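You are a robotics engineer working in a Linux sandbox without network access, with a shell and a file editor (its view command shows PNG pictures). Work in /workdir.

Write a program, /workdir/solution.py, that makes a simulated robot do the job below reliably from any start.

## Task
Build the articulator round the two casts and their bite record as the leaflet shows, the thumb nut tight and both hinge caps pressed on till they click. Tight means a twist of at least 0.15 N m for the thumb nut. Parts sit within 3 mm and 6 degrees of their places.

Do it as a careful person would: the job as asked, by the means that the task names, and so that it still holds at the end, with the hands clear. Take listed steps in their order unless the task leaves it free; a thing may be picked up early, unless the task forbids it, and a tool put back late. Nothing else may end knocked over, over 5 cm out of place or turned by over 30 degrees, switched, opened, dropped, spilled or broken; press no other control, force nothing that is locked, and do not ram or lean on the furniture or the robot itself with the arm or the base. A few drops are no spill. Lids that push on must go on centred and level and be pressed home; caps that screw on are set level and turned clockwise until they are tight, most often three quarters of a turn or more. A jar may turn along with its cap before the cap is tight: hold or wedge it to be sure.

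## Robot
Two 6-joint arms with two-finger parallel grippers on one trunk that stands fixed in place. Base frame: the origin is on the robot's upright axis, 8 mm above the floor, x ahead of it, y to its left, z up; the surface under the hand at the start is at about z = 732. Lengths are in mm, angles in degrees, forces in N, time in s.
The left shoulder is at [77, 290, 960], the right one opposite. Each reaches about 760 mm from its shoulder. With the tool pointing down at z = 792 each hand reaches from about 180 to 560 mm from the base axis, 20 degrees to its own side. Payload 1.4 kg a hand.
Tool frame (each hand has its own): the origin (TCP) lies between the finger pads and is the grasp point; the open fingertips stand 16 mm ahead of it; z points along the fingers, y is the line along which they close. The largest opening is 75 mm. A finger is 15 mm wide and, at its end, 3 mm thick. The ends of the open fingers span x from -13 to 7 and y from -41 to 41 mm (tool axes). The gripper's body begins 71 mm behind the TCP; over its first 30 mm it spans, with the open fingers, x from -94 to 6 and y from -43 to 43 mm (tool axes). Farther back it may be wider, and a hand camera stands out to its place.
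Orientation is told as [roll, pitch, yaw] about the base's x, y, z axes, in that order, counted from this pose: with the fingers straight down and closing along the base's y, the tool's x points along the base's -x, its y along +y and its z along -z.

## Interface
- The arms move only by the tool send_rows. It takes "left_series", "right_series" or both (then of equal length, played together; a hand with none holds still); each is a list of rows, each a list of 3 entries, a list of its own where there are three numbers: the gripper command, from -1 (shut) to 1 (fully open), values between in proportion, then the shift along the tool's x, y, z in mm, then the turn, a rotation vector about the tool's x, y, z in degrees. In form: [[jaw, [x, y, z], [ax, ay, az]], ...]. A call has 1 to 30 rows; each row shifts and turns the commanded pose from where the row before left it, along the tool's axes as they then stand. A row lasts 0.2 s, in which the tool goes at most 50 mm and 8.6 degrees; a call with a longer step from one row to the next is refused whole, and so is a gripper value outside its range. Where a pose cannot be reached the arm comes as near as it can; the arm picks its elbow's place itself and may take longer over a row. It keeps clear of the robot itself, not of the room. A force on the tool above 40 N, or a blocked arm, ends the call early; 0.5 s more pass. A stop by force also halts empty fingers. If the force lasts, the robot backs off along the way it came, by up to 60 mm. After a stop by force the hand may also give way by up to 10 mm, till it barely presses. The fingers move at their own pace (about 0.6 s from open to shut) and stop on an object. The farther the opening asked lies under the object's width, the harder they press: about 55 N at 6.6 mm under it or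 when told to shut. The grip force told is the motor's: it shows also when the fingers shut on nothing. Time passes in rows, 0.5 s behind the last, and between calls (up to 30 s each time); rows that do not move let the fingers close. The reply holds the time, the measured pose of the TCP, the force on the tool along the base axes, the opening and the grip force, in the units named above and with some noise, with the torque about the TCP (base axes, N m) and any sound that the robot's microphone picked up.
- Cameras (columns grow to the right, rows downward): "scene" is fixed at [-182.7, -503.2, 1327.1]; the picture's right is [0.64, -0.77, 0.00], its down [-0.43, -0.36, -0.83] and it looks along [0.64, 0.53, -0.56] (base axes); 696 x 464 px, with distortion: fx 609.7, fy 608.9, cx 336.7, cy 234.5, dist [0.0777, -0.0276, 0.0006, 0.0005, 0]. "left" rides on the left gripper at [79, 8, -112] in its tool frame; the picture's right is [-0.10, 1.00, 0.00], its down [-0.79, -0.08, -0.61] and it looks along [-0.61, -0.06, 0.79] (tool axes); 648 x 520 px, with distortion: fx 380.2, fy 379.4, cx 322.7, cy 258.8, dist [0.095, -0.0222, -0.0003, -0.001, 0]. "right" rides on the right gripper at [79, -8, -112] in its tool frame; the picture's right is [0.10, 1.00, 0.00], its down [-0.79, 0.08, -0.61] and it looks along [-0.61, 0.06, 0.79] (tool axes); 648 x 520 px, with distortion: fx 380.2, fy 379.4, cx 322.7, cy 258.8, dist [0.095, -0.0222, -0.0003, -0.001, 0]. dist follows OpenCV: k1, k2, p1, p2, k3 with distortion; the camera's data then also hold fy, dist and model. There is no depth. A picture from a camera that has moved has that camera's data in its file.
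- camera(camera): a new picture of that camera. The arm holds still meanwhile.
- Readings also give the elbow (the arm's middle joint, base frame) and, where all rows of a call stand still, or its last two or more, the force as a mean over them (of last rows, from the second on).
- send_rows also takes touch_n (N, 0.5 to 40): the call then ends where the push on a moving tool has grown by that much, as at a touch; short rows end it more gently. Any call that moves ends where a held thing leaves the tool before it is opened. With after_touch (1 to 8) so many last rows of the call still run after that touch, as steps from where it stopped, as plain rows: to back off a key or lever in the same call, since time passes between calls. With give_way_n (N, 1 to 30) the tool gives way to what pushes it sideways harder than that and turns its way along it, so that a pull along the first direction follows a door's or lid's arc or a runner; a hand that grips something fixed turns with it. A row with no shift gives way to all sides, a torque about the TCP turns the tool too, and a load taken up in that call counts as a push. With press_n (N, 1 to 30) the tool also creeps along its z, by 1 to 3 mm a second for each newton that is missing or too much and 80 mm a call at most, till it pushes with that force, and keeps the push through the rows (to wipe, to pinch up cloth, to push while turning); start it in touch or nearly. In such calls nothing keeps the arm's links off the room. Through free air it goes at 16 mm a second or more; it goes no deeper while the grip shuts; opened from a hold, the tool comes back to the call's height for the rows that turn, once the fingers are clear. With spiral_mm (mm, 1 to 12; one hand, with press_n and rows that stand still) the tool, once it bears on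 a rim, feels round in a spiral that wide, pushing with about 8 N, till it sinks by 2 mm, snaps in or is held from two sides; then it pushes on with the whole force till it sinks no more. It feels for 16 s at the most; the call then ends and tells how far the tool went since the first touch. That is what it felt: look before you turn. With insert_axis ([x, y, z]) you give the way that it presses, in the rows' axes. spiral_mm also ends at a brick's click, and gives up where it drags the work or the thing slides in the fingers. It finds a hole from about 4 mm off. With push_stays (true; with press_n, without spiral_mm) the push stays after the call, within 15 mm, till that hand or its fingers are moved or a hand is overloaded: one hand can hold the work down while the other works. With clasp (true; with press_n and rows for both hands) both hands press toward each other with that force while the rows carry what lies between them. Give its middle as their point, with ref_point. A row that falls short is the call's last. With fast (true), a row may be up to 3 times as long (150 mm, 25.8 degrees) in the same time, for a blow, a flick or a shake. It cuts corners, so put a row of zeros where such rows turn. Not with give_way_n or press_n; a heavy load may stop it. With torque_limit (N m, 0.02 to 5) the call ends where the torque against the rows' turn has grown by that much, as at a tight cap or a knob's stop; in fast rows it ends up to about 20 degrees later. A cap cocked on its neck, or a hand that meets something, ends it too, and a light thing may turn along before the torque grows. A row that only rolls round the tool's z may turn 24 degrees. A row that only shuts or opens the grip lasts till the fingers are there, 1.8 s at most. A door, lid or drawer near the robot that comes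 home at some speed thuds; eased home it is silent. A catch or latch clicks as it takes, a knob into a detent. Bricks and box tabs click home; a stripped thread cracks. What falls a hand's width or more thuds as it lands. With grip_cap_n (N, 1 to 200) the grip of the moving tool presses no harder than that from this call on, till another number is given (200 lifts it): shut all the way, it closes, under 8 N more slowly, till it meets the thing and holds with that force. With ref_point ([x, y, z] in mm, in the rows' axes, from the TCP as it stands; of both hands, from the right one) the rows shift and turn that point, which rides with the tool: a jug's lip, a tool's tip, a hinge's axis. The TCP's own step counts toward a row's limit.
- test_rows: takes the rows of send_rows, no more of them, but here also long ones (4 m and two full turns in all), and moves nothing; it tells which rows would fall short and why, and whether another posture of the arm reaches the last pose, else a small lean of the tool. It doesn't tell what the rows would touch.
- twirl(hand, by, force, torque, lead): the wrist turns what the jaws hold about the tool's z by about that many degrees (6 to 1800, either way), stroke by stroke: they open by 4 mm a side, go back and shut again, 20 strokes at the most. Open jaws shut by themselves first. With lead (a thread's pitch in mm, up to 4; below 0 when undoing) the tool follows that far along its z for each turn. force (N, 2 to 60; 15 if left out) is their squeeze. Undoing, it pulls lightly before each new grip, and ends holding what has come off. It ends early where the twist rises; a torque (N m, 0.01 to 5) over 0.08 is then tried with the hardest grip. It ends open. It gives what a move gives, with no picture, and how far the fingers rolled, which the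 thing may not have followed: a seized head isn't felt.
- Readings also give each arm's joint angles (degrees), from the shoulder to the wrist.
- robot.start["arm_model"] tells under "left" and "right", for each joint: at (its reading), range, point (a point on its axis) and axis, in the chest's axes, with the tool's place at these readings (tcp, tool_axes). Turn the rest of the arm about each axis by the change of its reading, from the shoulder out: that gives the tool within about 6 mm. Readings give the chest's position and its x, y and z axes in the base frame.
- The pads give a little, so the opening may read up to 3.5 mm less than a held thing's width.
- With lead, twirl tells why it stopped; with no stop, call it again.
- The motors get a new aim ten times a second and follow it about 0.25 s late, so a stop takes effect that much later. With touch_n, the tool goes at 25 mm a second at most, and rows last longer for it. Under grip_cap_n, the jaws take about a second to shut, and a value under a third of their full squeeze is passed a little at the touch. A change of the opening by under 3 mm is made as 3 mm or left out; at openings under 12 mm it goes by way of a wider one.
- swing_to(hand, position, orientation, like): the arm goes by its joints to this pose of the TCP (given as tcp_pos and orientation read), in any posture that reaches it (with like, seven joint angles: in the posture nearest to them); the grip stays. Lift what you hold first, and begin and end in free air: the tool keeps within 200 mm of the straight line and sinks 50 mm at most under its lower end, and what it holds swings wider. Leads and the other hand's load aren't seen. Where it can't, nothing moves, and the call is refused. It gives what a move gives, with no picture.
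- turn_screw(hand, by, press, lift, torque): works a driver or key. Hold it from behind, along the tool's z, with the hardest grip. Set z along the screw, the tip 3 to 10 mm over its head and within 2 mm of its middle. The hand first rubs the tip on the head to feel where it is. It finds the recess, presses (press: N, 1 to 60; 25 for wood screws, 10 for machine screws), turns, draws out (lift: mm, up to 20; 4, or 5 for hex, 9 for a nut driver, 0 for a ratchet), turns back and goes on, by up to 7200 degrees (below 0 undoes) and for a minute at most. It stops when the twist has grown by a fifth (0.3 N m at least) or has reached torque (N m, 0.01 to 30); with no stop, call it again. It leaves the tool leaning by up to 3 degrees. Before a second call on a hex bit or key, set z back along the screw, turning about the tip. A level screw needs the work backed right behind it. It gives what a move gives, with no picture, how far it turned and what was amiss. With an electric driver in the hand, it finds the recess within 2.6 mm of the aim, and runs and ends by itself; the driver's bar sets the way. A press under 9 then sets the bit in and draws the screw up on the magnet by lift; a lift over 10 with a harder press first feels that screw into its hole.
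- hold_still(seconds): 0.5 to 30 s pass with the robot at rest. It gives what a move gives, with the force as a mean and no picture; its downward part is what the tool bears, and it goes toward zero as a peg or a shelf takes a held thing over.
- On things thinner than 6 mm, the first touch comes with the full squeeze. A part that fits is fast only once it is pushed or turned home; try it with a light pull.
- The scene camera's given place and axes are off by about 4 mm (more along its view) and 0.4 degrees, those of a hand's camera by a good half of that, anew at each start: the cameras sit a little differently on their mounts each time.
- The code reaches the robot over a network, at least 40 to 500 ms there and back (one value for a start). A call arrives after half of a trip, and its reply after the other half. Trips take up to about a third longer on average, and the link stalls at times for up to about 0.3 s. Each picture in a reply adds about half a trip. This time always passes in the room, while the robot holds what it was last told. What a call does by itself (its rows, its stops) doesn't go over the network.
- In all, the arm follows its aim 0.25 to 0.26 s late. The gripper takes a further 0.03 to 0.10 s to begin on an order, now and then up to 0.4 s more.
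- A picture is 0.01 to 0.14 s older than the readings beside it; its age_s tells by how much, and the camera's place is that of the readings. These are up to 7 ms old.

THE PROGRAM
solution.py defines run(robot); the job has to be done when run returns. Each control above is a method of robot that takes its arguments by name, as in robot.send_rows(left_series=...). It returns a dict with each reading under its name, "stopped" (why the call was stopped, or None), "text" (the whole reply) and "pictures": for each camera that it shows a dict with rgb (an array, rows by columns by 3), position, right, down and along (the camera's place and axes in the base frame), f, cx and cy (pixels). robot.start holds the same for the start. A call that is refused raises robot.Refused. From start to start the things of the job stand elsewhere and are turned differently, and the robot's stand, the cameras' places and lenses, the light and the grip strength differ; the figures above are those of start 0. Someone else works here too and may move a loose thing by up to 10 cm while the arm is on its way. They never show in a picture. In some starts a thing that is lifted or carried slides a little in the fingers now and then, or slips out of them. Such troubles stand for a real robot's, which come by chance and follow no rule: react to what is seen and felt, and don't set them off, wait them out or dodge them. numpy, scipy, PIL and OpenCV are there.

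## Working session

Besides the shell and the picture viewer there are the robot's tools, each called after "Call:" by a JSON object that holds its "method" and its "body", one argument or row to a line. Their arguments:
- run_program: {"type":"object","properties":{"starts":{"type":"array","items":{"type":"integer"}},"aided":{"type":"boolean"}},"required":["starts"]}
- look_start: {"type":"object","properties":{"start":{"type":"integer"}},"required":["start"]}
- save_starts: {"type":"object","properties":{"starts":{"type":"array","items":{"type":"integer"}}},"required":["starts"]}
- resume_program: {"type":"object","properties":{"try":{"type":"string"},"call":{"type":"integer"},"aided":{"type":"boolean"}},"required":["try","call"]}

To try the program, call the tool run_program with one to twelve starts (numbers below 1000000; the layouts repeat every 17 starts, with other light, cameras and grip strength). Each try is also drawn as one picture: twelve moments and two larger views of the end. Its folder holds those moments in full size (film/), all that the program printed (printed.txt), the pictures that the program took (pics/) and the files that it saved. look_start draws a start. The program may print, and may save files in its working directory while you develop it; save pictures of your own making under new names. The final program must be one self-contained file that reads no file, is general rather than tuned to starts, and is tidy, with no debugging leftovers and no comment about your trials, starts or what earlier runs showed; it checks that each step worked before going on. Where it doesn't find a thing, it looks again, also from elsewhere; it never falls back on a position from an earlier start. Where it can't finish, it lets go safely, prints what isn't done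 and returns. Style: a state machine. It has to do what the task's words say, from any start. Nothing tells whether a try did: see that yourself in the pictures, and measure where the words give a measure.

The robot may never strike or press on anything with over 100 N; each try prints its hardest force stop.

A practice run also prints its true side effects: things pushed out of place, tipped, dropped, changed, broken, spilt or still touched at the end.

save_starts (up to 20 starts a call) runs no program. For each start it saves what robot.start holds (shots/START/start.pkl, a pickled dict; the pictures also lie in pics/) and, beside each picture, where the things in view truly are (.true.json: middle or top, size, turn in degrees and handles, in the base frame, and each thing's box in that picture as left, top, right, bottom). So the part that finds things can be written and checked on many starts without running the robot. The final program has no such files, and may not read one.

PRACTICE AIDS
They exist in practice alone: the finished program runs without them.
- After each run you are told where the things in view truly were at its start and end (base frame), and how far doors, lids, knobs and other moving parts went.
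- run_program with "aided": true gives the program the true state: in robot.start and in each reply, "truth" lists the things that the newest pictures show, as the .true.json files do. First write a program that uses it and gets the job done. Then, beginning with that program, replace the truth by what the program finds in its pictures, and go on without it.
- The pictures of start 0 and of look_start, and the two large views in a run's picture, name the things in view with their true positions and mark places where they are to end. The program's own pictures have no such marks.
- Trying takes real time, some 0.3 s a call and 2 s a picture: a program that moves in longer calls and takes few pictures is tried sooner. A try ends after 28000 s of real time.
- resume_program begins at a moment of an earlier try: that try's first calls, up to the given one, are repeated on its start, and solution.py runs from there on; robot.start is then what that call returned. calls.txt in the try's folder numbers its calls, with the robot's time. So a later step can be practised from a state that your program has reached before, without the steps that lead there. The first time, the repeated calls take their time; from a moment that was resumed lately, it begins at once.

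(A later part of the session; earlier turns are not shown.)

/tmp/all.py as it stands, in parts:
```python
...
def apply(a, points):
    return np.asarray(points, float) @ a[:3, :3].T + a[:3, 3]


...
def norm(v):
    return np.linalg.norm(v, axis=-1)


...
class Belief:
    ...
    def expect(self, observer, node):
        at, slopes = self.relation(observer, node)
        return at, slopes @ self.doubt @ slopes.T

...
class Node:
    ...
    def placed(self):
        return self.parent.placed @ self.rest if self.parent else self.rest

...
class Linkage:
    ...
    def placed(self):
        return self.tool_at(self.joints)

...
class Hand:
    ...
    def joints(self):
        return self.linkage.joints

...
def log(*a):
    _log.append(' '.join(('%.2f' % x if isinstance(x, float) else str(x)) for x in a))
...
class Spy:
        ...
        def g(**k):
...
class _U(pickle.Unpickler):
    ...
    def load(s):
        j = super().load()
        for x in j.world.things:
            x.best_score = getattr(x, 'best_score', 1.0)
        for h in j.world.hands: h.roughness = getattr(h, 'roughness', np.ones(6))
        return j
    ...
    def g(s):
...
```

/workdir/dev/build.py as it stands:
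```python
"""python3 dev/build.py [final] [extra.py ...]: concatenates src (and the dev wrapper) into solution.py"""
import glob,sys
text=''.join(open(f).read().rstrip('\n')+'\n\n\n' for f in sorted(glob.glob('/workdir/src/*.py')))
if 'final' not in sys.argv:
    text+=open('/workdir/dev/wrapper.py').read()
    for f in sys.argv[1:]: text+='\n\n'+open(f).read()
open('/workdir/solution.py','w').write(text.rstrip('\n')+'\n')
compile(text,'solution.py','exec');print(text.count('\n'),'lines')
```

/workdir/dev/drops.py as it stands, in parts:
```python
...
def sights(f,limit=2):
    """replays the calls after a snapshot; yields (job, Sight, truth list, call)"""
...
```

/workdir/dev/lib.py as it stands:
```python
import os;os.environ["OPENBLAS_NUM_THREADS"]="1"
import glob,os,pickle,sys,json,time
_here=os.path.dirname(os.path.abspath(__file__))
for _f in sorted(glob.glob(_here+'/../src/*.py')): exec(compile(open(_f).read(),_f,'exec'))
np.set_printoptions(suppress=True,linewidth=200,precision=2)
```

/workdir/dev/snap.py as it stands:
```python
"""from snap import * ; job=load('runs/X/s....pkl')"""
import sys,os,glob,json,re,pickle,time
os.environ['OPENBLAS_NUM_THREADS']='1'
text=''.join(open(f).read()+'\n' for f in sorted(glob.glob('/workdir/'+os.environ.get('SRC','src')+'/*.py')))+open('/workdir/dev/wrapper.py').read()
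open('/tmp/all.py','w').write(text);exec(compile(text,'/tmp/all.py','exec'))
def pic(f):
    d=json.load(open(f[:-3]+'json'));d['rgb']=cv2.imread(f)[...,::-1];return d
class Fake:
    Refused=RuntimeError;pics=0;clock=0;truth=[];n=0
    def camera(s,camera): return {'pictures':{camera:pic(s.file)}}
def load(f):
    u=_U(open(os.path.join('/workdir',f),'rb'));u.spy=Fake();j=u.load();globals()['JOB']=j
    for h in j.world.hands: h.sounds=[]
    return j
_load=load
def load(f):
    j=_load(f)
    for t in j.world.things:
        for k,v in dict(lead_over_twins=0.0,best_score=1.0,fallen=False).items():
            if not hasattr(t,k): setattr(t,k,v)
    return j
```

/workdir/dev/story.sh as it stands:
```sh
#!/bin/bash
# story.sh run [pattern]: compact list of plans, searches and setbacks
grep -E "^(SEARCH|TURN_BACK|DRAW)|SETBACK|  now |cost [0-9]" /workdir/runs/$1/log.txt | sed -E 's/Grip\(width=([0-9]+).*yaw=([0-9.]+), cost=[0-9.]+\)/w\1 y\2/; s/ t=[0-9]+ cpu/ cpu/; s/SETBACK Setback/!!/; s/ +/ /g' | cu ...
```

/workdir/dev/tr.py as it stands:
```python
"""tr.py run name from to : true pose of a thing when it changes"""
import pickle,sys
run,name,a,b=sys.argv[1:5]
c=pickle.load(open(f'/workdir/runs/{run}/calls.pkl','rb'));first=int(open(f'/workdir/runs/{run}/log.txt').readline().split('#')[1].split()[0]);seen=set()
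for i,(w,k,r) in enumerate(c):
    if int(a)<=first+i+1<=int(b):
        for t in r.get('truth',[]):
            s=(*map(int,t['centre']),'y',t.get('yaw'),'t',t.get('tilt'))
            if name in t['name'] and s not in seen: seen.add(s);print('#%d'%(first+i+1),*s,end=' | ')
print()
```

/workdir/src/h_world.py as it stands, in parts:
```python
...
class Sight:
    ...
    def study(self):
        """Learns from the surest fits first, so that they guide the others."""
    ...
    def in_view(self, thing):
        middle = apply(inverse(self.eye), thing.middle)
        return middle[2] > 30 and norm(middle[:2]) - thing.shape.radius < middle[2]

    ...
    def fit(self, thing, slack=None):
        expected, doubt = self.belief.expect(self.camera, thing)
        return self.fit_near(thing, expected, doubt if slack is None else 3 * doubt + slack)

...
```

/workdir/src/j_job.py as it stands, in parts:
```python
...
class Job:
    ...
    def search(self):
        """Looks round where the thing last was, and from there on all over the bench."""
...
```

```bash
cd /workdir && dev/story.sh 044_start53 | cut -c1-1500; cat dev/plan_test.py; grep -n "PLAN bite" -A40 runs/044_start53/log.txt | cut -c1-190 | head -70
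```

```text
 incisal table left w30 y0.0 tilt 0 cost 0.0 | SETBACK (none) SHOVE frame [-17. 25. 0.] -9| !!('the frame is not where it was')|TURN_BACK incisal table #61 cpu=15|SEARCH frame #83 cpu=16| now True [431.44 -10.96 759.53] tilt 0|      2  incisal table left w30 y0.0 tilt 0 cost 0.0 | mounting plate left w54 y0.0 tilt 12 cost 0.3 | SETBACK (none) SHOVE frame [-30. -11. 0.] 8| !!('the frame is not where it was')|TURN_BACK mounting plate #144 cpu=26|SEARCH frame #161 cpu=28| now True [431.72 -10.88 759.27] tilt 0| mounting plate left w54 y0.0 tilt 12 cost 0.3 | lower cast left w57 y270 tilt 12 cost 2.1 |SEARCH right cap #231 cpu=37| now True [ 465.3 -455.19 751.1 ] tilt 0| bite record left w48 y270 tilt 0 cost 5.7 | !!('the arm does not reach there')|TURN_BACK bite record #258 cpu=41| bite record left w48 y90 tilt -36 cost 5.5 | upper cast left w58 y0.0 tilt 24 cost 0.7 | SETBACK (none) SHOVE stand [ -3. -81. 0.] 12| left post right w18 y0.0 tilt 36 cost 2.2 | left post right w22 y90 tilt 36 cost 6.1 | !!('it is no longer there')| left post right w18 y0.0 tilt 36 cost 2.0 | right post right w18 y0.0 tilt 24 cost 1.5 |      2  arm right w26 y0.0 tilt 24 cost 1.0 |
"""python3 plan_test.py N... (0-16 real layouts, >=100 synthetic)"""
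from lib import *
NAMES={'articulator frame':['frame'],'articulator leaflet':['leaflet'],'post stand':['stand'],'incisal table':['incisal table'],'mounting plate':['mounting plate'],'yellow lower cast':['lower cast'],'bite record':['bite record'],'green upper cast':['upper cast'],'articulator arm':['arm'],'thumb nut':['thumb nut'],'hinge cap':['left cap','right cap']}
LAY=pickle.load(open('/workdir/dev/layouts.pkl','rb'))
class Fake:
    start=pickle.load(open('/workdir/shots/0/start.pkl','rb'))
def poses(n):
    if n>=1000:
        P,tz=poses(n%1000);R=upright(0,0,0,45 if n<2000 else -45);return {k:R@a for k,a in P.items()},tz
    if n<17:
        P={nm:upright(*x['centre'][:2],0,x['yaw']+90) for k,names in NAMES.items() for x,nm in zip(LAY[n].get(k,[]),names)}
        P.setdefault('leaflet',P['frame']@pose((245,0,0)));return P,LAY[n]['articulator frame'][0]['centre'][2]-14
    r=np.random.default_rng(n);P,tz=poses(r.integers(17));F=P['frame']=P['frame']@upright(*r.normal(0,(15,25)),0,r.normal(0,2))
    def rel(nm): Q=poses(r.integers(17))[0];return inverse(Q['frame'])@Q[nm]
    kinds={s[0]:s[1] for s in STEPS};kinds.update(frame=FRAME,leaflet=LEAFLET,stand=STAND)
    out={'frame':F,'leaflet':F@rel('leaflet')}
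    for nm in ['stand','arm','upper cast','lower cast','mounting plate','bite record','incisal table','left cap','right cap','thumb nut']:
        for _ in range(2000):
            src=r.choice(['left cap','right cap','thumb nut','incisal table']) if kinds[nm].period==ROUND and r.random()<.4 else nm
            a=F@rel(src);a=shifted(a,np.r_[r.normal(0,25,2),0])@upright(0,0,0,r.normal(0,5) if nm=='stand' else r.uniform(0,360))
            sk=apply(a,kinds[nm].shape.skin);sk[:,2]=12;loc=apply(inverse(F),sk)
            d=min(norm(a[:2,3]-[60,s*300]) for s in(1,-1))
            if outside([p for k,b in out.items() for p in screens_of(kinds[k].shape,b)],sk).min()>22 and loc[:,0].min()>-185 and loc[:,1].min()>-470 and loc[:,1].max()<390 and loc[:,0].max()<315 and d<(615 if nm=='stand' else 720): break
        out[nm]=a
    return out,tz
def make(n):
    w=World(Fake());P,tz=poses(n);w.bench.rest=pose((0,0,tz))
    for nm,a in P.items(): t=w.named[nm];t.attach(w.bench,a,spread(1,1));t.found=True
    w.site=w.frame.placed;w.fill_stand() if hasattr(w,'fill_stand') else Sight(w,w.left,None).fill_stand()
    for h in w.hands: h.linkage.follow(PARKED.copy())
    return w
def short(p): return p.name.split()[0][0]+p.name.split()[-1][:3]
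def play(w,p,m):
    h=m.hand;s='%s:%s%.0f/%.0f'%(short(p),h.name[0],m.tilt,m.cost)
    dest=m.stopover[0].placed@m.stopover[1] if m.stopover else w.seat_of(p)
    try:
        if np.abs(h.other.joints-PARKED).max()>1: Room(w,h.other).way(PARKED)
    except Setback: s+='(NOPARK)'
    h.other.linkage.follow(PARKED.copy())
    try:
        h.reply=dict(h.reply);h.reply[h.name+'_finger_gap']=m.grip.opening
        t=p.placed@m.pick;g=h.joints_for(shifted(t,hover(p.shape,p.placed,t)*UP));Room(w,h).way(g);h.linkage.follow(h.joints_for(shifted(t,(40 if p.parent is w.stand else 25)*UP)))
    except Setback as e: s+='(NOWAY1)'
    try:
        p.attach(h.tool,inverse(m.place),spread(1,1));h.reply[h.name+'_finger_gap']=m.grip.width
        g=h.joints_for(shifted(dest@m.place,((0 if m.stopover and m.stopover[0] is w.bench else p.kind.mouth)+15)*UP));Room(w,h,[p]).way(g,p)
    except Setback as e: s+='(NOWAY2)'
    h.linkage.follow(h.joints_for(shifted(dest@m.place,hover(p.shape,dest,dest@m.place)*UP)));h.reply[h.name+'_finger_gap']=m.grip.opening
    p.attach(*(m.stopover or (w.frame,p.seat)),spread(1,1));p.set_on=p.fastened=not m.stopover
    return s+('>t%.0f'%tilt_of(dest) if m.stopover else '')
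def job(w,upto=None):
    j=Job.__new__(Job);j.world=w;out=[];j.setbacks=collections.Counter()
    for _ in range(30 if upto is None else 7):
        p=j.part=next((p for p in w.parts[:upto] if not p.done),None)
        if not p: break
        state=j.look_ahead
        try:
            while state.__name__ not in('approach','draw'): state=state()
            if state==j.draw: d=j.touch;out.append('DRAG %s %s/%.0f'%(short(p),d.shift[:2].round(),d.cost));p.rest=shifted(p.rest,d.shift)
            else: out.append(play(w,j.part,j.move))
            if p.kind is NUT and p.done: s=Planner(w,p).stroke();out.append('s%.0f'%(s.first-s.last))
        except Setback as e:
            out.append('FAIL %s %s'%(short(p),p.middle[:2].round()));p.attach(w.frame,p.seat,spread(1,1));p.set_on=p.fastened=True
    return out
if __name__=='__main__':
  for n in map(int,sys.argv[1:]):
    P=poses(n)[0];far=max(min(norm(a[:2,3]-[77,s*290]) for s in(1,-1))+(70 if k in('stand','frame') else 0) for k,a in P.items() if k!='leaflet')
    if n>=1000 and (far>690 or min(a[0,3] for a in P.values())<150): print(n,'unlikely',round(far),round(min(a[0,3] for a in P.values())));continue
    w=make(n);t0=time.time();print(n,w.frame.placed[:2,3].round(),' '.join(job(w)),'%.0fs'%(time.time()-t0),flush=True)
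434:PLAN bite record #234 t=425 cpu=38
435-    bite record left Grip(width=48, level=5.5, low=2.2, x=0.0, yaw=270, cost=0.0) tilt 0 cost 5.7 
436-APPROACH bite record #234 t=425 cpu=38
437-    follow #235 r 9 [ 302. -394. 1017.] q [-20. -13. 107.  60.  90.   0.] err [ 0.06  0.32 -0.64  0.28  0.18  0.26] load [-0.   -0.03  0.06 -0.02 -0.02  0.04] fr [0.38 0.78 1.03 0.85 0.7
438-    jaws #236 (64.0,) 63.70 0.0 F [-1.2 -1.2 -0.8]
439-    follow #237 l 20 [311. 292. 835.] q [ -9.   1. 138.  37.  90. 106.] err [-0.16  0.42 -0.66  0.68  0.16 -0.2 ] load [ 0.51 -0.01 -0.1  -0.33  0.23  0.37] fr [0.25 0.82 0.92 0.74 0.8  
440-    follow #238 l 4 [309. 291. 791.] q [ -8.   8. 143.  24.  90. 106.] err [ 0.03 -0.25  0.4  -0.21  0.18  0.1 ] load [ 0.51  0.12 -0.32 -0.22  0.23  0.37] fr [0.25 0.88 0.77 0.72 0.8  0
441-  look #239 p62 l 0.0s brec 95/100
442-      surprise bite record [ 0.71 -0.18  1.07 -0.06 -0.07 -0.25]
443-GRIP bite record #239 t=439 cpu=38
444-    follow #240 l 5 [311. 290. 767.] q [ -8.  14. 145.  17.  89. 106.] err [-0.   -0.24  0.27 -0.42  0.12 -0.1 ] load [ 0.51  0.26 -0.41  0.01  0.19  0.4 ] fr [0.25 0.93 0.69 0.68 0.81 0
445-  look #241 p63 l 0.0s brec 93/100
446-      surprise bite record [ 0.23 -0.    0.17  0.01 -0.01 -0.08]
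447-    creep #242 [-0.3 -0.3 -5.1 -0.2  0.3 -0. ] -> [ 1.7  0.   1.4 -0.  -0.5  0. ] dq [-0.01  1.74  0.03 -1.    0.09  0.08] F [-1.   0.3 -0.6]
448-    creep #243 [ 1.7  0.   1.4 -0.  -0.5  0. ] -> [ 1.7  0.   0.8 -0.  -0.5  0. ] dq [-0.11 -0.27 -0.04  0.18  0.02 -0.06] F [ 1.  -0.1 -1.7]
449-    creep #244 [ 1.7  0.   0.8 -0.  -0.5  0. ] -> [ 1.  -0.1  0.8 -0.1 -0.3  0. ] dq [ 0.08  0.03  0.02 -0.23  0.01  0.04] F [-0.6 -0.5 -0.9]
450-    jaws #245 (0, 15) 47.80 11.4 F [-1.7  0.2  0.6]
451-LIFT bite record #245 t=450 cpu=38
452-    follow #246 l 5 [312. 290. 786.] q [ -8.  10. 142.  23.  90. 105.] err [-0.18  0.39 -0.53  0.1  -0.06 -0.04] load [ 0.51 -0.21 -0.12 -0.09  0.19  0.4 ] fr [0.25 0.99 0.68 0.67 0.81 0
453-  look #247 p64 l 0.2s brec 96/86
454-      surprise bite record [-0.03 -0.01  0.47 -0.06  0.23 -0.12]
455-      to target [-148.4   290.71  -33.02    0.15    0.12 -150.35]
456-CARRY bite record #247 t=453 cpu=39
457-BRING bite record #247 t=453 cpu=39
458-    follow #248 l 6 [312. 290. 863.] q [ -8.  -3. 134.  44.  90. 105.] err [-0.01 -0.29  0.11 -0.18  0.05 -0.1 ] load [ 0.51 -0.05 -0.18  0.01  0.19  0.4 ] fr [0.25 0.91 0.85 0.7  0.81 0
459-    follow #250 l 29 [436. -14. 870.] q [ 44.  64.  31.  80.  89. -53.] err [ 0.42 -1.76  2.03 -0.92  0.01 -0.12] load [ 0.28  0.5  -0.73  0.51  0.19  0.47] fr [0.21 1.78 1.04 0.82 0.81 
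460-    follow #251 l 3 [432. -11. 833.] q [ 44.  64.  39.  73.  89. -52.] err [ 0.47 -0.45  1.98 -0.69  0.01  0.45] load [ 0.28  0.5  -1.28  0.89  0.19  0.47] fr [0.21 1.78 0.93 0.73 0.81 0
461-  look #252 p65 l 1.1s ffra 93/57, itab 93/100, mpla 83/38, lcas 87/69, brec 96/88, aarm 64/52, tnut 90/100
462-      surprise frame [ 9.96  2.31  1.87  0.1  -1.07  0.44]
463-      surprise bite record [-0.03 -0.87 -4.11 -4.2   0.27 -0.11]
464-      to target [-15.37  -3.07   8.44  -3.77   2.    -0.53]
465-CARRY bite record #252 t=466 cpu=40
466-BRING bite record #252 t=466 cpu=40
467-    follow #253 l 16 [332.  72. 847.] q [ 45.  29.  98.  49.  89. -50.] err [ 0.08  0.19 -0.51  0.58 -0.05  0.6 ] load [ 0.25  0.39 -0.99  0.57  0.19  0.27] fr [0.21 1.44 0.94 0.8  0.81 
468-    follow #255 l 22 [445.  -8. 846.] q [ 44.  70.  24.  82.  94. -52.] err [-0.14 -5.32 10.27 -5.34  0.41 -0.46] load [ 0.37  0.84 -1.19  0.84  0.25  0.44] fr [0.21 1.94 1.03 0.86 0.82 
469-  look #256 p66 l 1.0s ffra 93/52, itab 93/100, mpla 64/33, lcas 85/62, brec 96/89, aarm 57/57, tnut 97/100
470-      surprise frame [12.06 -0.05  1.4   0.02 -0.36 -0.09]
471-      surprise bite record [ 0.    0.06 -0.01  0.52 -0.05 -0.03]
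472-      to target [-6.69  3.44 20.76  0.23 -1.41  0.07]
473-INSERT bite record #256 t=479 cpu=41
474-  SETBACK Setback('the arm does not reach there')
--
522:PLAN bite record #282 t=526 cpu=44
523-    bite record left Grip(width=48, level=5.5, low=2.2, x=0.0, yaw=90, cost=0.0) tilt -36 cost 5.5 
524-APPROACH bite record #282 t=526 cpu=44
525-    follow #283 l 4 [320. 293. 837.] q [-13.   1. 140.  32.  82. 101.] err [ 0.23  0.04 -0.36 -0.4   0.07  0.08] load [ 0.54 -0.13  0.49 -0.61  0.12  0.61] fr [0.21 1.17 0.88 0.89 0.86 0
526-    follow #284 l 26 [309. 286. 834.] q [ 23.  36. 108.  61. 112. -36.] err [ 0.26 -0.09  1.04 -0.2  -0.14  0.47] load [ 0.39 -0.08 -0.06 -0.5   0.19  0.35] fr [0.21 1.56 0.63 1.04 0.87 
527-    follow #285 l 3 [312. 285. 790.] q [ 23.  43. 109.  53. 112. -36.] err [ 0.18 -0.03  1.02 -1.17 -0.07  0.44] load [ 0.39 -0.07 -0.06  0.05  0.19  0.35] fr [0.21 1.59 0.58 0.94 0.87 0
528-  look #286 p73 l 0.0s brec 96/100
529-      surprise bite record [ 0.88  0.74 -0.38  0.1   0.04  0.16]
530-GRIP bite record #286 t=539 cpu=44
531-    creep #287 [ 2.4 -1.3  1.   0.2  0.3 -0.2] -> [ 2.7 -1.4  0.1 -0.2 -0.4 -0.2] dq [ 0.09  0.65 -0.78  1.12 -0.01  0.13] F [-1.1  0.6  0.6]
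532-    follow #288 l 4 [314. 284. 768.] q [ 23.  47. 107.  50. 112. -36.] err [ 0.09  0.28 -0.23  0.16 -0.08  0.06] load [ 0.39 -0.26 -0.09 -0.08  0.19  0.35] fr [0.21 1.57 0.56 0.95 0.87 0
533-  look #289 p74 l 0.0s brec 96/100
534-      surprise bite record [ 0.18  1.04 -0.1   0.17  0.06  0.01]
535-    creep #290 [ 0.4 -0.3 -4.4 -0.1 -0.2 -0. ] -> [-0.4  0.3  0.1 -0.   0.  -0. ] dq [ 0.07  0.72 -0.07 -0.9  -0.04  0.04] F [ 1.1 -1.   0. ]
536-    jaws #291 (0, 15) 47.80 11.4 F [ 0.6 -0.3 -0.3]
537-LIFT bite record #291 t=548 cpu=44
538-    follow #292 l 5 [314. 284. 789.] q [ 23.  43. 108.  53. 112. -36.] err [-0.   -0.29  0.14  0.33  0.06 -0.01] load [ 0.39 -0.11 -0.09 -0.24  0.19  0.35] fr [0.21 1.52 0.59 0.91 0.87 0
539-  look #293 p75 l 0.2s brec 95/95
540-      surprise bite record [-0.01  0.32  0.02 -0.32  0.08  0.09]
541-      to target [-163.13  289.58  -32.2     0.5     0.43 -149.14]
542-CARRY bite record #293 t=551 cpu=44
543-BRING bite record #293 t=551 cpu=44
544-    follow #294 l 6 [314. 284. 865.] q [ 23.  32. 106.  66. 112. -36.] err [-0.13 -0.74  0.63 -0.77  0.02 -0.05] load [ 0.39  0.3  -0.44  0.18  0.19  0.35] fr [0.21 1.4  0.76 0.98 0.87 0
545-    follow #296 l 27 [449.  -5. 859.] q [ 23.  41.  90.  33.  56. 111.] err [-0.05  0.6   0.15  0.23  0.22  0.01] load [ 0.41 -0.02 -0.52  0.06  0.07  0.35] fr [0.22 1.58 0.93 0.96 0.9  
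546-  look #298 p76 l 0.8s ffra 95/70, itab 85/100, brec 93/95, tnut 91/87
547-      surprise frame [-13.4   -2.01  -0.04  -0.18   0.31  -0.06]
548-      surprise bite record [-0.    0.01  0.08 -0.1  -0.    0.02]
549-      to target [12.99  1.99 18.52  0.34 -0.23  0.13]
```

```bash
cd /workdir && cat src/e_kinematics.py src/f_belief.py; sed -n 474,521p runs/044_start53/log.txt | cut -c1-170 | grep -v "^    creep" | head -30; python3 dev/tr.py 044_start53 "articulator frame" 160 300 | cut -c1-200 | tail -12
```

```text
# ---------------------------------------------------------------------------
# The arms' kinematics
# ---------------------------------------------------------------------------

SIDE = {"left": 1, "right": -1}
SHOULDER = np.array([60.0, 300.0, 960.0])
SHOULDER_OFFSET, UPPER_ARM, FOREARM, ELBOW_OFFSET, WRIST = 20.0, 264.0, 245.0, 60.0, 74.0
TOOL = np.array([44.0, 0.0, 166.3])
JOINT_LOW = np.array([-140, -20, 24, -84, 8, -114])
JOINT_HIGH = np.array([160, 112, 150, 84, 172, 114])


def chain(hand, joints):
    """A point on each joint's axis, the axes, and the tool's pose."""
    side = SIDE[hand]
    turned = rot("z", -side * joints[0])
    upper, fore, wrist = (turned @ rot("y", angle) for angle in np.cumsum(joints[1:4]))
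    tool = wrist @ rot("x", -side * (joints[4] - 90)) @ rot("z", -side * joints[5])
    points = np.cumsum([SHOULDER * [1, side, 1], SHOULDER_OFFSET * turned[:, 0], UPPER_ARM * upper[:, 2],
                        fore @ [-ELBOW_OFFSET, 0, FOREARM], WRIST * wrist[:, 2], np.zeros(3)], 0)
    axes = np.array([-side * UP, *[turned[:, 1]] * 3, -side * wrist[:, 0], -side * tool[:, 2]])
    return points, axes, pose(points[5] + tool @ TOOL, tool)


def forward(hand, joints):
    return chain(hand, joints)[2]


def backward(hand, tool):
    """The joint angles for a pose of the tool; out of reach, the elbow comes out past its limit."""
    side = SIDE[hand]
    x, y, z = tool[:3, 3] - tool[:3, :3] @ TOOL - SHOULDER * [1, side, 1]
    heading = np.arctan2(y, x)
    local = rot("z", -np.degrees(heading)) @ tool[:3, :3]
    pitch = np.arctan2(local[0, 2], local[2, 2]) % (2 * np.pi)
    out, up = np.hypot(x, y) - SHOULDER_OFFSET - WRIST * np.sin(pitch), z - WRIST * np.cos(pitch)
    fore = np.hypot(FOREARM, ELBOW_OFFSET)
    bend = np.arccos(min(1.0, max(-1.0, (out ** 2 + up ** 2 - UPPER_ARM ** 2 - fore ** 2) / (2 * UPPER_ARM * fore))))
    shoulder = np.arctan2(out, up) - np.arctan2(fore * np.sin(bend), UPPER_ARM + fore * np.cos(bend))
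    elbow = bend + np.arctan2(ELBOW_OFFSET, FOREARM)
    return np.degrees([-side * heading, shoulder, elbow, pitch - shoulder - elbow,
                       np.pi / 2 + side * np.arcsin(min(1.0, max(-1.0, local[1, 2]))),
                       -side * np.arctan2(local[1, 0], local[1, 1])])


def leeway(joints):
    return min((joints - JOINT_LOW).min(), (JOINT_HIGH - joints).min())


def within_range(joints):
    return np.clip(joints, JOINT_LOW + 1, JOINT_HIGH - 1)


def levers(joints):
    """How much of the arm's own weight bends each joint, roughly from -1 to 1."""
    upper, fore, wrist = np.radians(np.cumsum(joints[1:4]))
    beyond_elbow = FOREARM * np.sin(fore) - ELBOW_OFFSET * np.cos(fore) + WRIST * np.sin(wrist)
    return np.array([0, (1.3 * UPPER_ARM * np.sin(upper) + beyond_elbow) / 500, beyond_elbow / 250, np.sin(wrist),
                     np.cos(np.radians(joints[4])) * np.cos(wrist), 0])


def joint_torques(hand, joints, force, point):
    """N m at each joint for the tool to exert a force at a point."""
    points, axes, _ = chain(hand, joints)
    return (np.cross(point - points, force) * axes).sum(1) / 1000


# ---------------------------------------------------------------------------
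# What is known: one Kalman filter over the arms' errors and all poses
# ---------------------------------------------------------------------------

class Belief:
    def __init__(self):
        self.slots, self.doubt = {}, np.zeros((0, 0))

    def loosen(self, node, doubt, keep=0.0):
        """Forgets what is known of a node but for the share keep, and adds the doubt."""
        if node not in self.slots:
            self.slots[node] = slice(len(self.doubt), len(self.doubt) + len(doubt))
            self.doubt = np.pad(self.doubt, (0, len(doubt)))
        slot = self.slots[node]
        self.doubt[slot] *= keep
        self.doubt[:, slot] *= keep
        self.doubt[slot, slot] += doubt

    def relation(self, observer, node):
        """The node's pose in the observer's axes, and its slopes with respect to all errors."""
        slopes = np.zeros((6, len(self.doubt)))
        for sign, end in ((1, node), (-1, observer)):
            for link, slope in end.slopes():
                slopes[:, self.slots[link]] += sign * slope
        placed = node.placed
        return inverse(observer.placed) @ placed, adjoint(inverse(placed)) @ slopes

    def expect(self, observer, node):
        at, slopes = self.relation(observer, node)
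        return at, slopes @ self.doubt @ slopes.T

    def learn(self, observer, node, at, information, pull=0.0, floor=0.0):
        total = np.zeros(len(self.doubt))
        for _ in range(2):
            expected, slopes = self.relation(observer, node)
            shared = self.doubt @ slopes.T
            gain = shared @ np.linalg.inv(np.eye(6) + information @ (slopes @ shared + floor))
            step = gain @ (information @ (to_twist(inverse(expected) @ at) + slopes @ total) + pull) - total
            for link, slot in self.slots.items():
                link.correct(step[slot])
            total += step
        self.doubt -= gain @ information @ shared.T
        self.doubt = (self.doubt + self.doubt.T) / 2


class Node:
    """A pose that rides on a parent's pose."""

    def __init__(self, belief, parent, rest, doubt):
        self.belief = belief
        self.attach(parent, rest, doubt)

    def attach(self, parent, rest, doubt):
        self.parent, self.rest = parent, rest
        self.belief.loosen(self, doubt)

    @property
    def placed(self):
        return self.parent.placed @ self.rest if self.parent else self.rest

    def slopes(self):
        return [(self, adjoint(self.placed))] + (self.parent.slopes() if self.parent else [])

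    def correct(self, step):
        self.rest = self.rest @ from_twist(step)


class Errors:
    def __init__(self, belief, values, deviations):
        self.values = np.array(values, float)
        belief.loosen(self, np.diag(np.square(deviations)))

    def correct(self, step):
        self.values += step


JOINT_OFFSET = (0.6, 0.6, 0.8, 2.5, 2.5, 3.0)
JOINT_SAG = np.array([0, 0.2, 0, 0.3, 0, 0])
JOINT_PLAY = np.array([0.12, 0.05, 0.02, 0.03, 0.08, 0.05])
JOINT_WOBBLE = np.array([0.07, 0.08, 0.1, 0.15, 0.15, 0.2])


class Linkage:
    """Where an arm's tool truly is, from the motors' readings."""

    def __init__(self, belief, hand, joints):
        self.belief, self.hand, self.joints, self.play = belief, hand, joints, np.zeros(6)
        self.base = Errors(belief, np.zeros(3), np.full(3, 8.0))
        self.offset = Errors(belief, np.zeros(6), JOINT_OFFSET)
        self.sag = Errors(belief, JOINT_SAG, np.full(6, 0.3))
        self.wobble = Errors(belief, np.zeros(6), JOINT_WOBBLE)

    def follow(self, joints):
        step = joints - self.joints
        self.joints, self.play = joints, np.clip(self.play - step, -JOINT_PLAY, JOINT_PLAY)
        keep = 0.97 * np.exp(-np.abs(step).sum() / 40)
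        self.wobble.values *= keep
        self.belief.loosen(self.wobble, np.diag(JOINT_WOBBLE ** 2) * (1 - keep ** 2), keep)

    def error(self, joints):
        return self.offset.values + self.sag.values * levers(joints) + self.wobble.values + self.play

    def tool_at(self, joints):
        return shifted(forward(self.hand, joints + self.error(joints)), self.base.values)

    def joints_for(self, tool):
        joints = backward(self.hand, shifted(tool, -self.base.values))
        return joints - self.error(joints - self.offset.values)

    @property
    def placed(self):
        return self.tool_at(self.joints)

    def twists(self, joints):
        """The tool's twist in the base's axes for a degree of each joint."""
        points, axes, _ = chain(self.hand, joints + self.error(joints))
        return np.radians(np.c_[np.cross(points + self.base.values, axes), axes].T)

    def slopes(self):
        twists = self.twists(self.joints)
        return [(self.base, np.eye(6, 3)), (self.offset, twists), (self.wobble, twists),
                (self.sag, twists * levers(self.joints))]


  SETBACK Setback('the arm does not reach there')
RECOVER bite record #256 t=479 cpu=41
    follow #257 l 7 [441.  -4. 827.] q [ 44.  73.  24.  82.  94. -52.] err [ 0.06 -1.55 -1.08 -1.18  0.6   0.16] load [ 0.37  1.39 -1.19  1.39  0.25  0.44] fr [0.21 2.07 
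  look #258 p67 l 0.6s ffra 97/54, itab 90/100, mpla 55/27, lcas 74/35, brec 96/88, tnut 99/100
      surprise frame [-0.54  0.78 -0.59  0.09  0.2   0.03]
      surprise bite record [ 0.18 -0.4   0.58 -2.92 -1.33  0.18]
      to target [-9.93  8.17  3.98 -0.75 -1.41  0.25]
CARRY bite record #258 t=483 cpu=41
TURN_BACK bite record #258 t=483 cpu=41
BRING bite record #258 t=483 cpu=41
    follow #259 l 3 [441.  -3. 858.] q [ 44.  67.  27.  82.  94. -51.] err [ 0.13 -0.9   2.2  -1.22  0.27  0.19] load [ 0.37  1.89 -1.19  1.94  0.25  0.44] fr [0.21 1.95 
    follow #261 l 28 [304. 292. 915.] q [-13.  -8. 127.  57.  84. 101.] err [-0.31  1.97 -1.42  2.86  0.1  -0.35] load [ 0.54  1.34 -0.64  1.39  0.2   0.64] fr [0.21 1.16
    follow #262 l 11 [299. 291. 774.] q [-13.  12. 147.  17.  84. 101.] err [ 0.08  1.35 -0.15  1.83  0.11 -0.18] load [ 0.54  0.79 -0.56  0.84  0.2   0.64] fr [0.21 1.11
  look #263 p68 l 0.2s brec 95/88
      surprise bite record [-0.03 -0.15 -0.17 -0.45  0.16 -0.04]
      to target [10.49 -4.4   9.67 -1.51 -2.6   0.03]
CARRY bite record #263 t=498 cpu=42
BRING bite record #263 t=498 cpu=42
  look #265 p69 l 0.2s brec 96/88
      surprise bite record [-0.   -0.05 -0.07 -0.18  0.05 -0.02]
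      to target [ 6.65 -1.41 13.72 -0.78 -1.6  -0.  ]
INSERT bite record #265 t=500 cpu=42
    follow #266 l 4 [309. 289. 765.] q [-13.  15. 147.  12.  82. 101.] err [ 0.03  0.59 -0.36  0.82 -0.15 -0.07] load [ 0.48  0.41 -0.39 -0.16  0.14  0.61] fr [0.23 1.07 
  look #268 p70 l 0.2s brec 96/88
      surprise bite record [-0.   -0.01  0.01 -0.07  0.02  0.01]
      to target [-0.7  -0.46  0.76 -0.08 -0.31  0.21]
  look #279 p71 l 0.2s brec 95/88
      surprise bite record [-0.01 -0.03  0.06 -0.1   0.09  0.01]
      to target [-1.79  0.42 -0.07  0.14 -0.19  0.31]
RELEASE bite record #279 t=522 cpu=43
#160 447 -7 758 y -94.0 t 0 | 
```

```bash
cd /workdir && cat dev/drops.py | head -50; ls runs/044_start53/pics | sed -n 125,140p; python3 - <<'E'
import pickle
c=pickle.load(open('/workdir/runs/044_start53/calls.pkl','rb'))
for n in range(249,259):
    name,k,r=c[n-1]
    print(n,name,{a:b for a,b in r.items() if a.startswith('left_') and a.split('_',1)[1] in('tcp_pos','orientation','ft_force','joint angles')}, [a for a in r if not a.startswith(('left','right','chest'))])
E
```

```text
"""list of the drop cases of run 024: (run, call, part name, [(call, hand, file, truth)])"""
from snap import *
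TRUE={'incisal table':'incisal table','mounting plate':'mounting plate','lower cast':'yellow lower cast','bite record':'bite record','upper cast':'green upper cast','left post':'fork post','right post':'fork post','arm':'articulator arm','thumb nut':'thumb nut','left cap':'hinge cap','right cap':'hinge cap','incisal pin':'incisal pin'}
def sights(f,limit=2):
    """replays the calls after a snapshot; yields (job, Sight, truth list, call)"""
    d=os.path.dirname(f);n=int(os.path.basename(f)[1:5]);calls=pickle.load(open(d+'/calls.pkl','rb'))
    first=int(open(d+'/log.txt').readline().split('#')[1].split()[0])
    files=[f for f in sorted(glob.glob(d+'/pics/*.png'),key=lambda f:int(os.path.basename(f).split('_')[0])) if '/000_' not in f]
    files=files[-sum(c[0]=='camera' for c in calls):]
    j=load(f);w=j.world;k=sum(c[0]=='camera' for c in calls[:n-first]);got=0
    for i,(what,a,rep) in list(enumerate(calls))[n-first:]:
        w.robot.n=first+i+1
        if what!='camera': getattr(w,a.get('hand') or ('left' if 'left_series' in a else 'right')).take(rep);continue
        w.robot.file=files[k];k+=1;h=getattr(w,a['camera']);yield j,Sight(w,h,h.picture()),rep.get('truth',[]),first+i+1
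        got+=1
        if got==limit: return
270_left.json
270_left.png
274_right.json
274_right.png
279_left.json
279_left.png
281_left.json
281_left.png
288_left.json
288_left.png
293_left.json
293_left.png
298_left.json
298_left.png
300_left.json
300_left.png
249 send_rows {'left_tcp_pos': [443.4, -26.1, 867.9], 'left_orientation': [3.7, -4.2, -95.3], 'left_ft_force': [-3.5, 3.5, -0.8], 'left_joint angles': [44.0, 63.7, 0.0, 32.5, 78.3, 89.1, -51.2]} ['stopped', 'text', 'clock', 'truth']
250 send_rows {'left_tcp_pos': [445.6, -25.6, 875.0], 'left_orientation': [4.1, -4.3, -96.6], 'left_ft_force': [-3.2, 3.0, 0.5], 'left_joint angles': [43.8, 63.8, 0.0, 30.6, 79.7, 89.1, -52.6]} ['stopped', 'text', 'clock', 'truth']
251 send_rows {'left_tcp_pos': [442.4, -23.5, 838.6], 'left_orientation': [2.8, -3.4, -96.0], 'left_ft_force': [0.4, 0.1, -0.7], 'left_joint angles': [43.9, 63.6, 0.0, 39.4, 72.7, 89.1, -52.0]} ['stopped', 'text', 'clock', 'truth']
252 camera {} ['stopped', 'text', 'taken', 'truth']
253 send_rows {'left_tcp_pos': [341.8, 59.6, 850.0], 'left_orientation': [2.4, -3.4, -95.5], 'left_ft_force': [1.3, -1.0, 0.3], 'left_joint angles': [45.2, 29.1, 0.0, 97.7, 49.2, 88.9, -50.2]} ['stopped', 'text', 'clock', 'truth']
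254 send_rows {'left_tcp_pos': [353.9, 60.8, 847.4], 'left_orientation': [4.1, 0.4, -94.8], 'left_ft_force': [-0.2, 1.0, 0.3], 'left_joint angles': [45.5, 32.1, 0.0, 94.2, 50.8, 93.0, -49.4]} ['stopped', 'text', 'clock', 'truth']
255 send_rows {'left_tcp_pos': [456.7, -18.5, 850.3], 'left_orientation': [5.3, 0.4, -95.4], 'left_ft_force': [-3.0, 2.1, 0.4], 'left_joint angles': [43.8, 70.5, 0.0, 23.9, 81.7, 93.6, -51.8]} ['stopped', 'text', 'clock', 'truth']
256 camera {} ['stopped', 'text', 'taken', 'truth']
257 send_rows {'left_tcp_pos': [453.8, -13.9, 831.8], 'left_orientation': [3.8, 2.3, -95.4], 'left_ft_force': [-3.6, 3.8, 4.4], 'left_joint angles': [43.8, 72.7, 0.0, 23.9, 81.8, 94.1, -51.6]} ['stopped', 'text', 'clock', 'truth']
258 camera {} ['stopped', 'text', 'taken', 'truth']
```

```bash
cd /workdir && ls runs/044_start53/s02*.pkl | xargs -n1 basename | tr '\n' ' '; cat > dev/t53.py <<'E'
from drops import *
D=np.array([1,1,1,57.3,57.3,57.3])
for j,s,truth,n in sights('/workdir/runs/044_start53/s0245_lift.pkl',4):
    w=j.world;h=s.hand
    print('#',n,'q',h.joints.round(1),'frame',w.frame.placed[:3,3].round(1),'sd',np.sqrt(np.diag(w.belief.expect(h.camera,w.frame)[1])).round(3)*D)
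    print('   off',h.linkage.offset.values.round(2),'sag',h.linkage.sag.values.round(2),'base',h.linkage.base.values.round(1))
    e=w.belief.expect(h.camera,w.frame)[0]
    if s.in_view(w.frame):
        for t in w.things:
            if t.found and s.in_view(t):
                e=w.belief.expect(h.camera,t)[0];f=s.fit(t);g=s.fit(t,t.slack)
                print('     ',t.name,'%.2f %.2f'%(f.score,f.seen),(s.eye[:3,:3]@(apply(f.at,t.shape.middle)-apply(e,t.shape.middle))).round(1),'| slack %.2f'%g.score,(s.eye[:3,:3]@(apply(g.at,t.shape.middle)-apply(e,t.shape.middle))).round(1))
    s.study()
    print('   after: frame',w.frame.placed[:3,3].round(1),'wobble',h.linkage.wobble.values.round(2))
E
dev/py t53.py
```

```text
s0210_lift.pkl s0216_insert.pkl s0231_choose.pkl s0231_search.pkl s0234_choose.pkl s0245_lift.pkl s0256_insert.pkl s0256_recover.pkl s0265_insert.pkl s0282_choose.pkl s0291_lift.pkl # 247 q [ -8.2  10.1 142.5  23.1  89.5 105.6] frame [432.2 -11.3 743.9] sd [1.55 0.93 1.21 0.17 0.23 0.23]
   off [ 0.    0.09 -0.08  4.36  0.65  1.69] sag [ 0.    0.43  0.13  0.46 -0.18  0.  ] base [ 4.  -3.6 -1.9]
   after: frame [432.2 -11.3 743.9] wobble [-0.    0.04  0.   -0.07  0.    0.06]
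# 252 q [ 43.8  63.4  39.7  72.4  89.  -52.1] frame [432.2 -11.3 743.9] sd [1.11 1.09 0.82 0.17 0.23 0.23]
   off [ 0.    0.09 -0.08  4.36  0.65  1.69] sag [ 0.    0.43  0.13  0.46 -0.19  0.  ] base [ 4.  -3.6 -1.9]Traceback (most recent call last):
  File "/workdir/dev/t53.py", line 11, in <module>
    e=w.belief.expect(h.camera,t)[0];f=s.fit(t);g=s.fit(t,t.slack)
                                       ~~~~~^^^
  File "/tmp/all.py", line 2721, in fit
    if not a: s.fits[thing] = f
              ^^^^^^
AttributeError: 'Sight' object has no attribute 'fits'. Did you mean: 'fit'?
```

```bash
cd /workdir && sed -i 's/^    w=j.world;h=s.hand$/    w=j.world;h=s.hand;s.fits={}/' dev/t53.py && dev/py t53.py
```

```text
# 247 q [ -8.2  10.1 142.5  23.1  89.5 105.6] frame [432.2 -11.3 743.9] sd [1.55 0.93 1.21 0.17 0.23 0.23]
   off [ 0.    0.09 -0.08  4.36  0.65  1.69] sag [ 0.    0.43  0.13  0.46 -0.18  0.  ] base [ 4.  -3.6 -1.9]
   after: frame [432.2 -11.3 743.9] wobble [-0.    0.04  0.   -0.07  0.    0.06]
# 252 q [ 43.8  63.4  39.7  72.4  89.  -52.1] frame [432.2 -11.3 743.9] sd [1.11 1.09 0.82 0.17 0.23 0.23]
   off [ 0.    0.09 -0.08  4.36  0.65  1.69] sag [ 0.    0.43  0.13  0.46 -0.19  0.  ] base [ 4.  -3.6 -1.9]
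      frame 0.29 0.59 [0.6 1.9 1.1] | slack 0.90 [10.1  1.5  2. ]
      leaflet 0.24 0.11 [0.8 0.  1. ] | slack 0.25 [ 1.7 -0.2  0.6]
      stand 0.00 0.00 [0. 0. 0.] | slack 0.00 [0. 0. 0.]
      incisal table 0.22 1.00 [ 0.1  1.1 -0.3] | slack 0.93 [9.7 1.  0.5]
      mounting plate 0.51 0.41 [-0.   1.8 -0.5] | slack 0.46 [-0.6  1.4 -0.3]
      lower cast 0.16 0.73 [ 0.5  1.8 -0.4] | slack 0.87 [9.8 1.7 2. ]
      bite record 0.67 1.00 [-0.4  0.8 -0.7] | slack 0.96 [-0.1 -0.4 -4.1]
      left post 0.00 0.00 [0. 0. 0.] | slack 0.00 [0. 0. 0.]
      right post 0.00 0.00 [0. 0. 0.] | slack 0.00 [0. 0. 0.]
      arm 0.28 0.56 [-0.5  0.3 -0.2] | slack 0.64 [ 9.9 -2.3 -0.1]
      thumb nut 0.90 1.00 [ 7.3 -1.6 -2.7] | slack 0.99 [ 9.7  0.1 -0.2]
      left cap 0.00 0.00 [0. 0. 0.] | slack 0.00 [0. 0. 0.]
      right cap 0.00 0.00 [0. 0. 0.] | slack 0.00 [0. 0. 0.]
      incisal pin 0.00 0.00 [0. 0. 0.] | slack 0.00 [0. 0. 0.]
   after: frame [434.5 -10.3 744.2] wobble [ 0.24  0.06  0.23  0.55 -0.67 -0.19]
# 256 q [ 43.8  70.1  24.5  81.2  93.5 -51.8] frame [434.5 -10.3 744.2] sd [1.13 1.16 0.82 0.23 0.23 0.29]
   off [ 0.03  0.11 -0.26  4.61  0.6   1.71] sag [ 0.    0.45  0.18  0.3  -0.39  0.  ] base [ 3.8 -3.3 -1.9]
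      frame 0.33 0.60 [ 2.2 -0.2  1.3] | slack 0.94 [12.1 -0.9  1.5]
      leaflet 0.18 0.13 [1.5 0.9 2.1] | slack 0.18 [1.7 1.1 1.8]
      stand 0.00 0.00 [0. 0. 0.] | slack 0.00 [0. 0. 0.]
      incisal table 0.30 1.00 [-0.   1.2 -0.4] | slack 0.93 [11.5 -1.2 -0.1]
      mounting plate 0.35 0.32 [-0.7 -1.5  0.1] | slack 0.50 [-1.2 -1.7  0.1]
      lower cast 0.23 0.52 [ 0.3 -0.   0.1] | slack 0.87 [11.4 -0.6  2. ]
      bite record 0.97 0.89 [ 0.   0.  -0.1] | slack 0.97 [-0.   0.  -0.1]
      left post 0.00 0.00 [0. 0. 0.] | slack 0.00 [0. 0. 0.]
      right post 0.00 0.00 [0. 0. 0.] | slack 0.00 [0. 0. 0.]
      arm 0.22 0.65 [-0.6  0.7 -0.7] | slack 0.58 [14.8  7.7 -1.7]
      thumb nut 0.20 1.00 [-0.   0.3 -0.1] | slack 0.99 [13.5 -0.5 -0.6]
      left cap 0.00 0.00 [0. 0. 0.] | slack 0.00 [0. 0. 0.]
      right cap 0.00 0.00 [0. 0. 0.] | slack 0.00 [0. 0. 0.]
      incisal pin 0.00 0.00 [0. 0. 0.] | slack 0.00 [0. 0. 0.]
   after: frame [444.1 -12.1 744.3] wobble [ 0.09  0.08  0.08  0.08 -0.26 -0.06]
# 258 q [ 43.8  72.3  24.8  81.3  94.1 -51.7] frame [444.1 -12.1 744.3] sd [0.61 0.61 0.5  0.17 0.17 0.17]
   off [ 0.07  0.09 -0.28  4.63  0.57  1.71] sag [ 0.    0.48  0.21  0.3  -0.48  0.  ] base [ 3.8 -3.1 -2. ]
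      frame 0.98 0.54 [-0.4  0.8 -0.5] | slack 0.98 [-0.3  0.8 -0.6]
      leaflet 0.26 0.10 [ 0.   0.5 -0. ] | slack 0.25 [-0.1  0.1 -0. ]
      stand 0.00 0.00 [0. 0. 0.] | slack 0.00 [0. 0. 0.]
      incisal table 0.90 1.00 [-0.2  0.8 -0.5] | slack 0.93 [-0.3  0.7 -0.7]
      mounting plate 0.67 0.26 [-0.5  0.7 -0.4] | slack 0.86 [-3.7  1.  -0.2]
      lower cast 0.78 0.35 [-0.5  0.9 -0.4] | slack 0.78 [-0.5  0.9 -0.2]
      bite record 0.80 0.88 [-0.  -0.3  0.1] | slack 0.97 [ 0.  -0.2  0.6]
      left post 0.00 0.00 [0. 0. 0.] | slack 0.00 [0. 0. 0.]
      right post 0.00 0.00 [0. 0. 0.] | slack 0.00 [0. 0. 0.]
      arm 0.74 0.15 [ 0.4  0.4 -0.2] | slack 0.78 [ 1.4  0.3 -0. ]
      thumb nut 0.99 1.00 [-0.3  0.8 -0.2] | slack 0.98 [-0.1  1.   0. ]
      left cap 0.00 0.00 [0. 0. 0.] | slack 0.00 [0. 0. 0.]
      right cap 0.00 0.00 [0. 0. 0.] | slack 0.00 [0. 0. 0.]
      incisal pin 0.00 0.00 [0. 0. 0.] | slack 0.00 [0. 0. 0.]
   after: frame [444.2 -11.9 744.3] wobble [ 0.09  0.01  0.01  0.   -0.18 -0.04]
```

```bash
cd /workdir && cat > dev/surprises.py <<'E'
import sys,re,glob,numpy as np
for pre in sys.argv[1:]:
  for f in sorted(glob.glob('/workdir/runs/%s*/log.txt'%pre)):
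    q=None;state='';out=[];n=0;look=''
    for l in open(f):
        m=re.search(r'follow #\d+ (\w) .* q \[([^\]]*)\]',l)
        if m: q=m.group(1)+' '+re.sub(r'[ .]+',' ',m.group(2))
        if l[0].isupper(): state=l.split()[0]
        if l.startswith('  look'): look=l.split()[1]
        m=re.search(r'surprise frame \[([^\]]*)\]',l)
        if m and state not in('SURVEY',):
            v=np.array(m.group(1).split(),float);n+=1
            if np.linalg.norm(v[:3])>5: out.append('%s %s %s %s'%(look,state[:5],q,v.round(1)))
    print(f.split('/')[3],n,len(out));[print('    ',o) for o in out[:4]]
E
python3 dev/surprises.py 037 042 044_start53
```

```text
037_start32 89 0
037_start36 106 17
     #62 SEARC l -11 -14 131 47 72 -35  [  0.6  14.2 -36.9   5.3  -1.5  -0. ]
     #68 SEARC l  34 -13 129 41 110 44  [ 15.8 -12.9  12.8  -0.5  -2.3   0.8]
     #71 SEARC r  67 25 79 46 108 31  [-4.6  7.7 -0.8  0.8  0.2 -0.5]
     #80 SEARC l -37 -18 125 47 65 -44  [-12.1   9.3 -11.9   0.7   1.1  -0.7]
037_start39 95 0
037_start42 106 0
037_start45 92 0
037_start47 120 0
037_start48 98 0
037_start50 115 0
042_start1002 90 0
042_start1015 110 0
042_start1023 67 0
042_start1045 90 0
042_start1047 83 0
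042_start1067 105 0
042_start1070 110 0
042_start36 96 0
044_start53 49 7
     #87 SEARC l  15 -11 124 40 66 -46  [ 23.4 -19.    1.1   0.    0.    9.2]
     #87 SEARC l  15 -11 124 40 66 -46  [ 23.4 -19.    1.1   0.    0.    9.2]
     #165 SEARC l  20 -8 121 39 66 -45  [31.4  8.6  1.2 -0.  -0.2 -8.4]
     #165 SEARC l  20 -8 121 39 66 -45  [31.4  8.6  1.2 -0.  -0.2 -8.4]
```

```bash
cd /workdir && cat > dev/surprises2.py <<'E'
import sys,re,glob,numpy as np
rows=[]
for pre in sys.argv[1:]:
  for f in sorted(glob.glob('/workdir/runs/%s*/log.txt'%pre)):
    if '037_start36' in f: continue
    q=None;state='';look='';new=False;lastq={}
    for l in open(f):
        m=re.search(r'follow #\d+ (\w) .* q \[([^\]]*)\]',l)
        if m: lastq[m.group(1)]=np.array(m.group(2).split(),float)
        if l[0].isupper(): state=l.split()[0]
        if l.startswith('  look'): look=l.split()[1];q=lastq.get(l.split()[3])
        m=re.search(r'surprise (.*) \[([^\]]*)\]',l)
        if m and (state=='APPROACH' and m.group(1)!='frame' or state=='BRING' and m.group(1)=='frame'):
            v=np.array(m.group(2).split(),float);rows.append((q[2],np.linalg.norm(v[:3]),f.split('/')[3],look,state,m.group(1),q,v))
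a=np.array([r[:2] for r in rows])
for lo,hi in((0,35),(35,45),(45,55),(55,70),(70,90),(90,120),(120,160)):
    s=a[(a[:,0]>=lo)&(a[:,0]<hi),1]
    if len(s): print(lo,hi,len(s),np.percentile(s,[50,90,100]).round(1))
for r in sorted(rows,key=lambda r:-r[1])[:12]: print(*r[2:6],r[6].astype(int),r[7].round(1))
E
python3 dev/surprises2.py 031 037 042 043 044
```

```text
0 35 4 [ 4.3 10.7 12.1]
35 45 13 [ 1.9  3.4 10.4]
45 55 68 [ 1.6  3.6 69.5]
55 70 175 [1.3 2.7 4.4]
70 90 213 [ 1.4  2.8 80.2]
90 120 222 [ 1.5  3.5 78.3]
120 160 88 [ 1.4  8.5 61.8]
043_start51 #1080 APPROACH left cap [69 59 71  9 92  7] [ 59.2 -54.    3.1  -0.3  -0.3  -2.1]
037_start42 #42 APPROACH incisal table [ 5 36 99 46 89 -3] [ 10.3 -77.6  -0.9   0.    0.2   0.2]
042_start1002 #159 APPROACH lower cast [20 60 50 70 90 69] [ 59.5 -35.9   0.9  -0.2  -0.2  -3.2]
044_start53 #91 APPROACH incisal table [ 31  34 103  39  89   5] [-45.7 -50.   -1.   -0.1  -0.   -8. ]
043_start60 #76 APPROACH mounting plate [ 13  24 125  39  84  24] [ -36.2   50.1    0.     0.3   -0.4 -179.7]
043_start58 #42 APPROACH incisal table [ 19  37 101  43  91  -1] [-37.2 -39.1  -0.    0.1   0.1   0.3]
043_start55 #364 APPROACH bite record [-23  18 135   4  58 -48] [19.  -8.8 16.5 -0.4  7.5  1. ]
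043_start55 #381 APPROACH bite record [-20  19 129   6  53 -46] [19.  -7.7 16.4  0.2  7.4  0.2]
044_start53 #376 APPROACH left post [-10  26  96  21  80 -16] [  4.2 -19.    2.2   0.1  -1.  -11.2]
043_start55 #453 APPROACH bite record [ -4  34 118 -16  78 -15] [17.2  3.5  8.  -1.3  4.6  1.5]
043_start55 #469 APPROACH bite record [  0  41 106 -15  89  -2] [14.5  6.6 10.5 -1.1  4.3  0.9]
044_start53 #465 APPROACH arm [ 18  25 120  10 100  21] [-10.9 -10.5  -0.1  -0.    0.   -0.2]
```

```bash
cd /workdir; cat dev/x_slip.py; python3 dev/build.py dev/x_slip.py
```

```text
# test harness: lets parts slip out on the way (first carry of the chosen parts)
import random
SLIP_P = {}
SLIP_ALL = 0.45
_travel = Job.travel
def travel(self, hand, joints):
    part = self.held if hand is self.hand else None
    if part and not hasattr(part, 'slipped'):
        rng = random.Random(int(self.world.frame.middle[0] * 1000) + len(part.name)); part.slipped = rng.random() < SLIP_P.get(part.name.split()[-1], SLIP_ALL)
        if part.slipped:
            hand.synchronise(); path = np.vstack(Room(self.world, hand, [part]).way(joints, part)); path = path[:rng.randint(1, len(path))]
            if len(path) > 6: hand.follow(path[:-5])
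            rows = [r for q in list(path[-5:]) + [path[-1]] * 2 for r in hand.rows_to(q + hand.load)]
            for r in rows[-4:]: r[0] = 2 * min(hand.gap + 6, 75) / 75 - 1
            hand.take(self.robot.send_rows(**{hand.name + '_series': rows})); hand.set_jaws(0)
            print('DROP', part.name, (part.middle - self.world.frame.middle).round())
            raise Setback('slip')
    _travel(self, hand, joints)
Job.travel = travel
2818 lines
```

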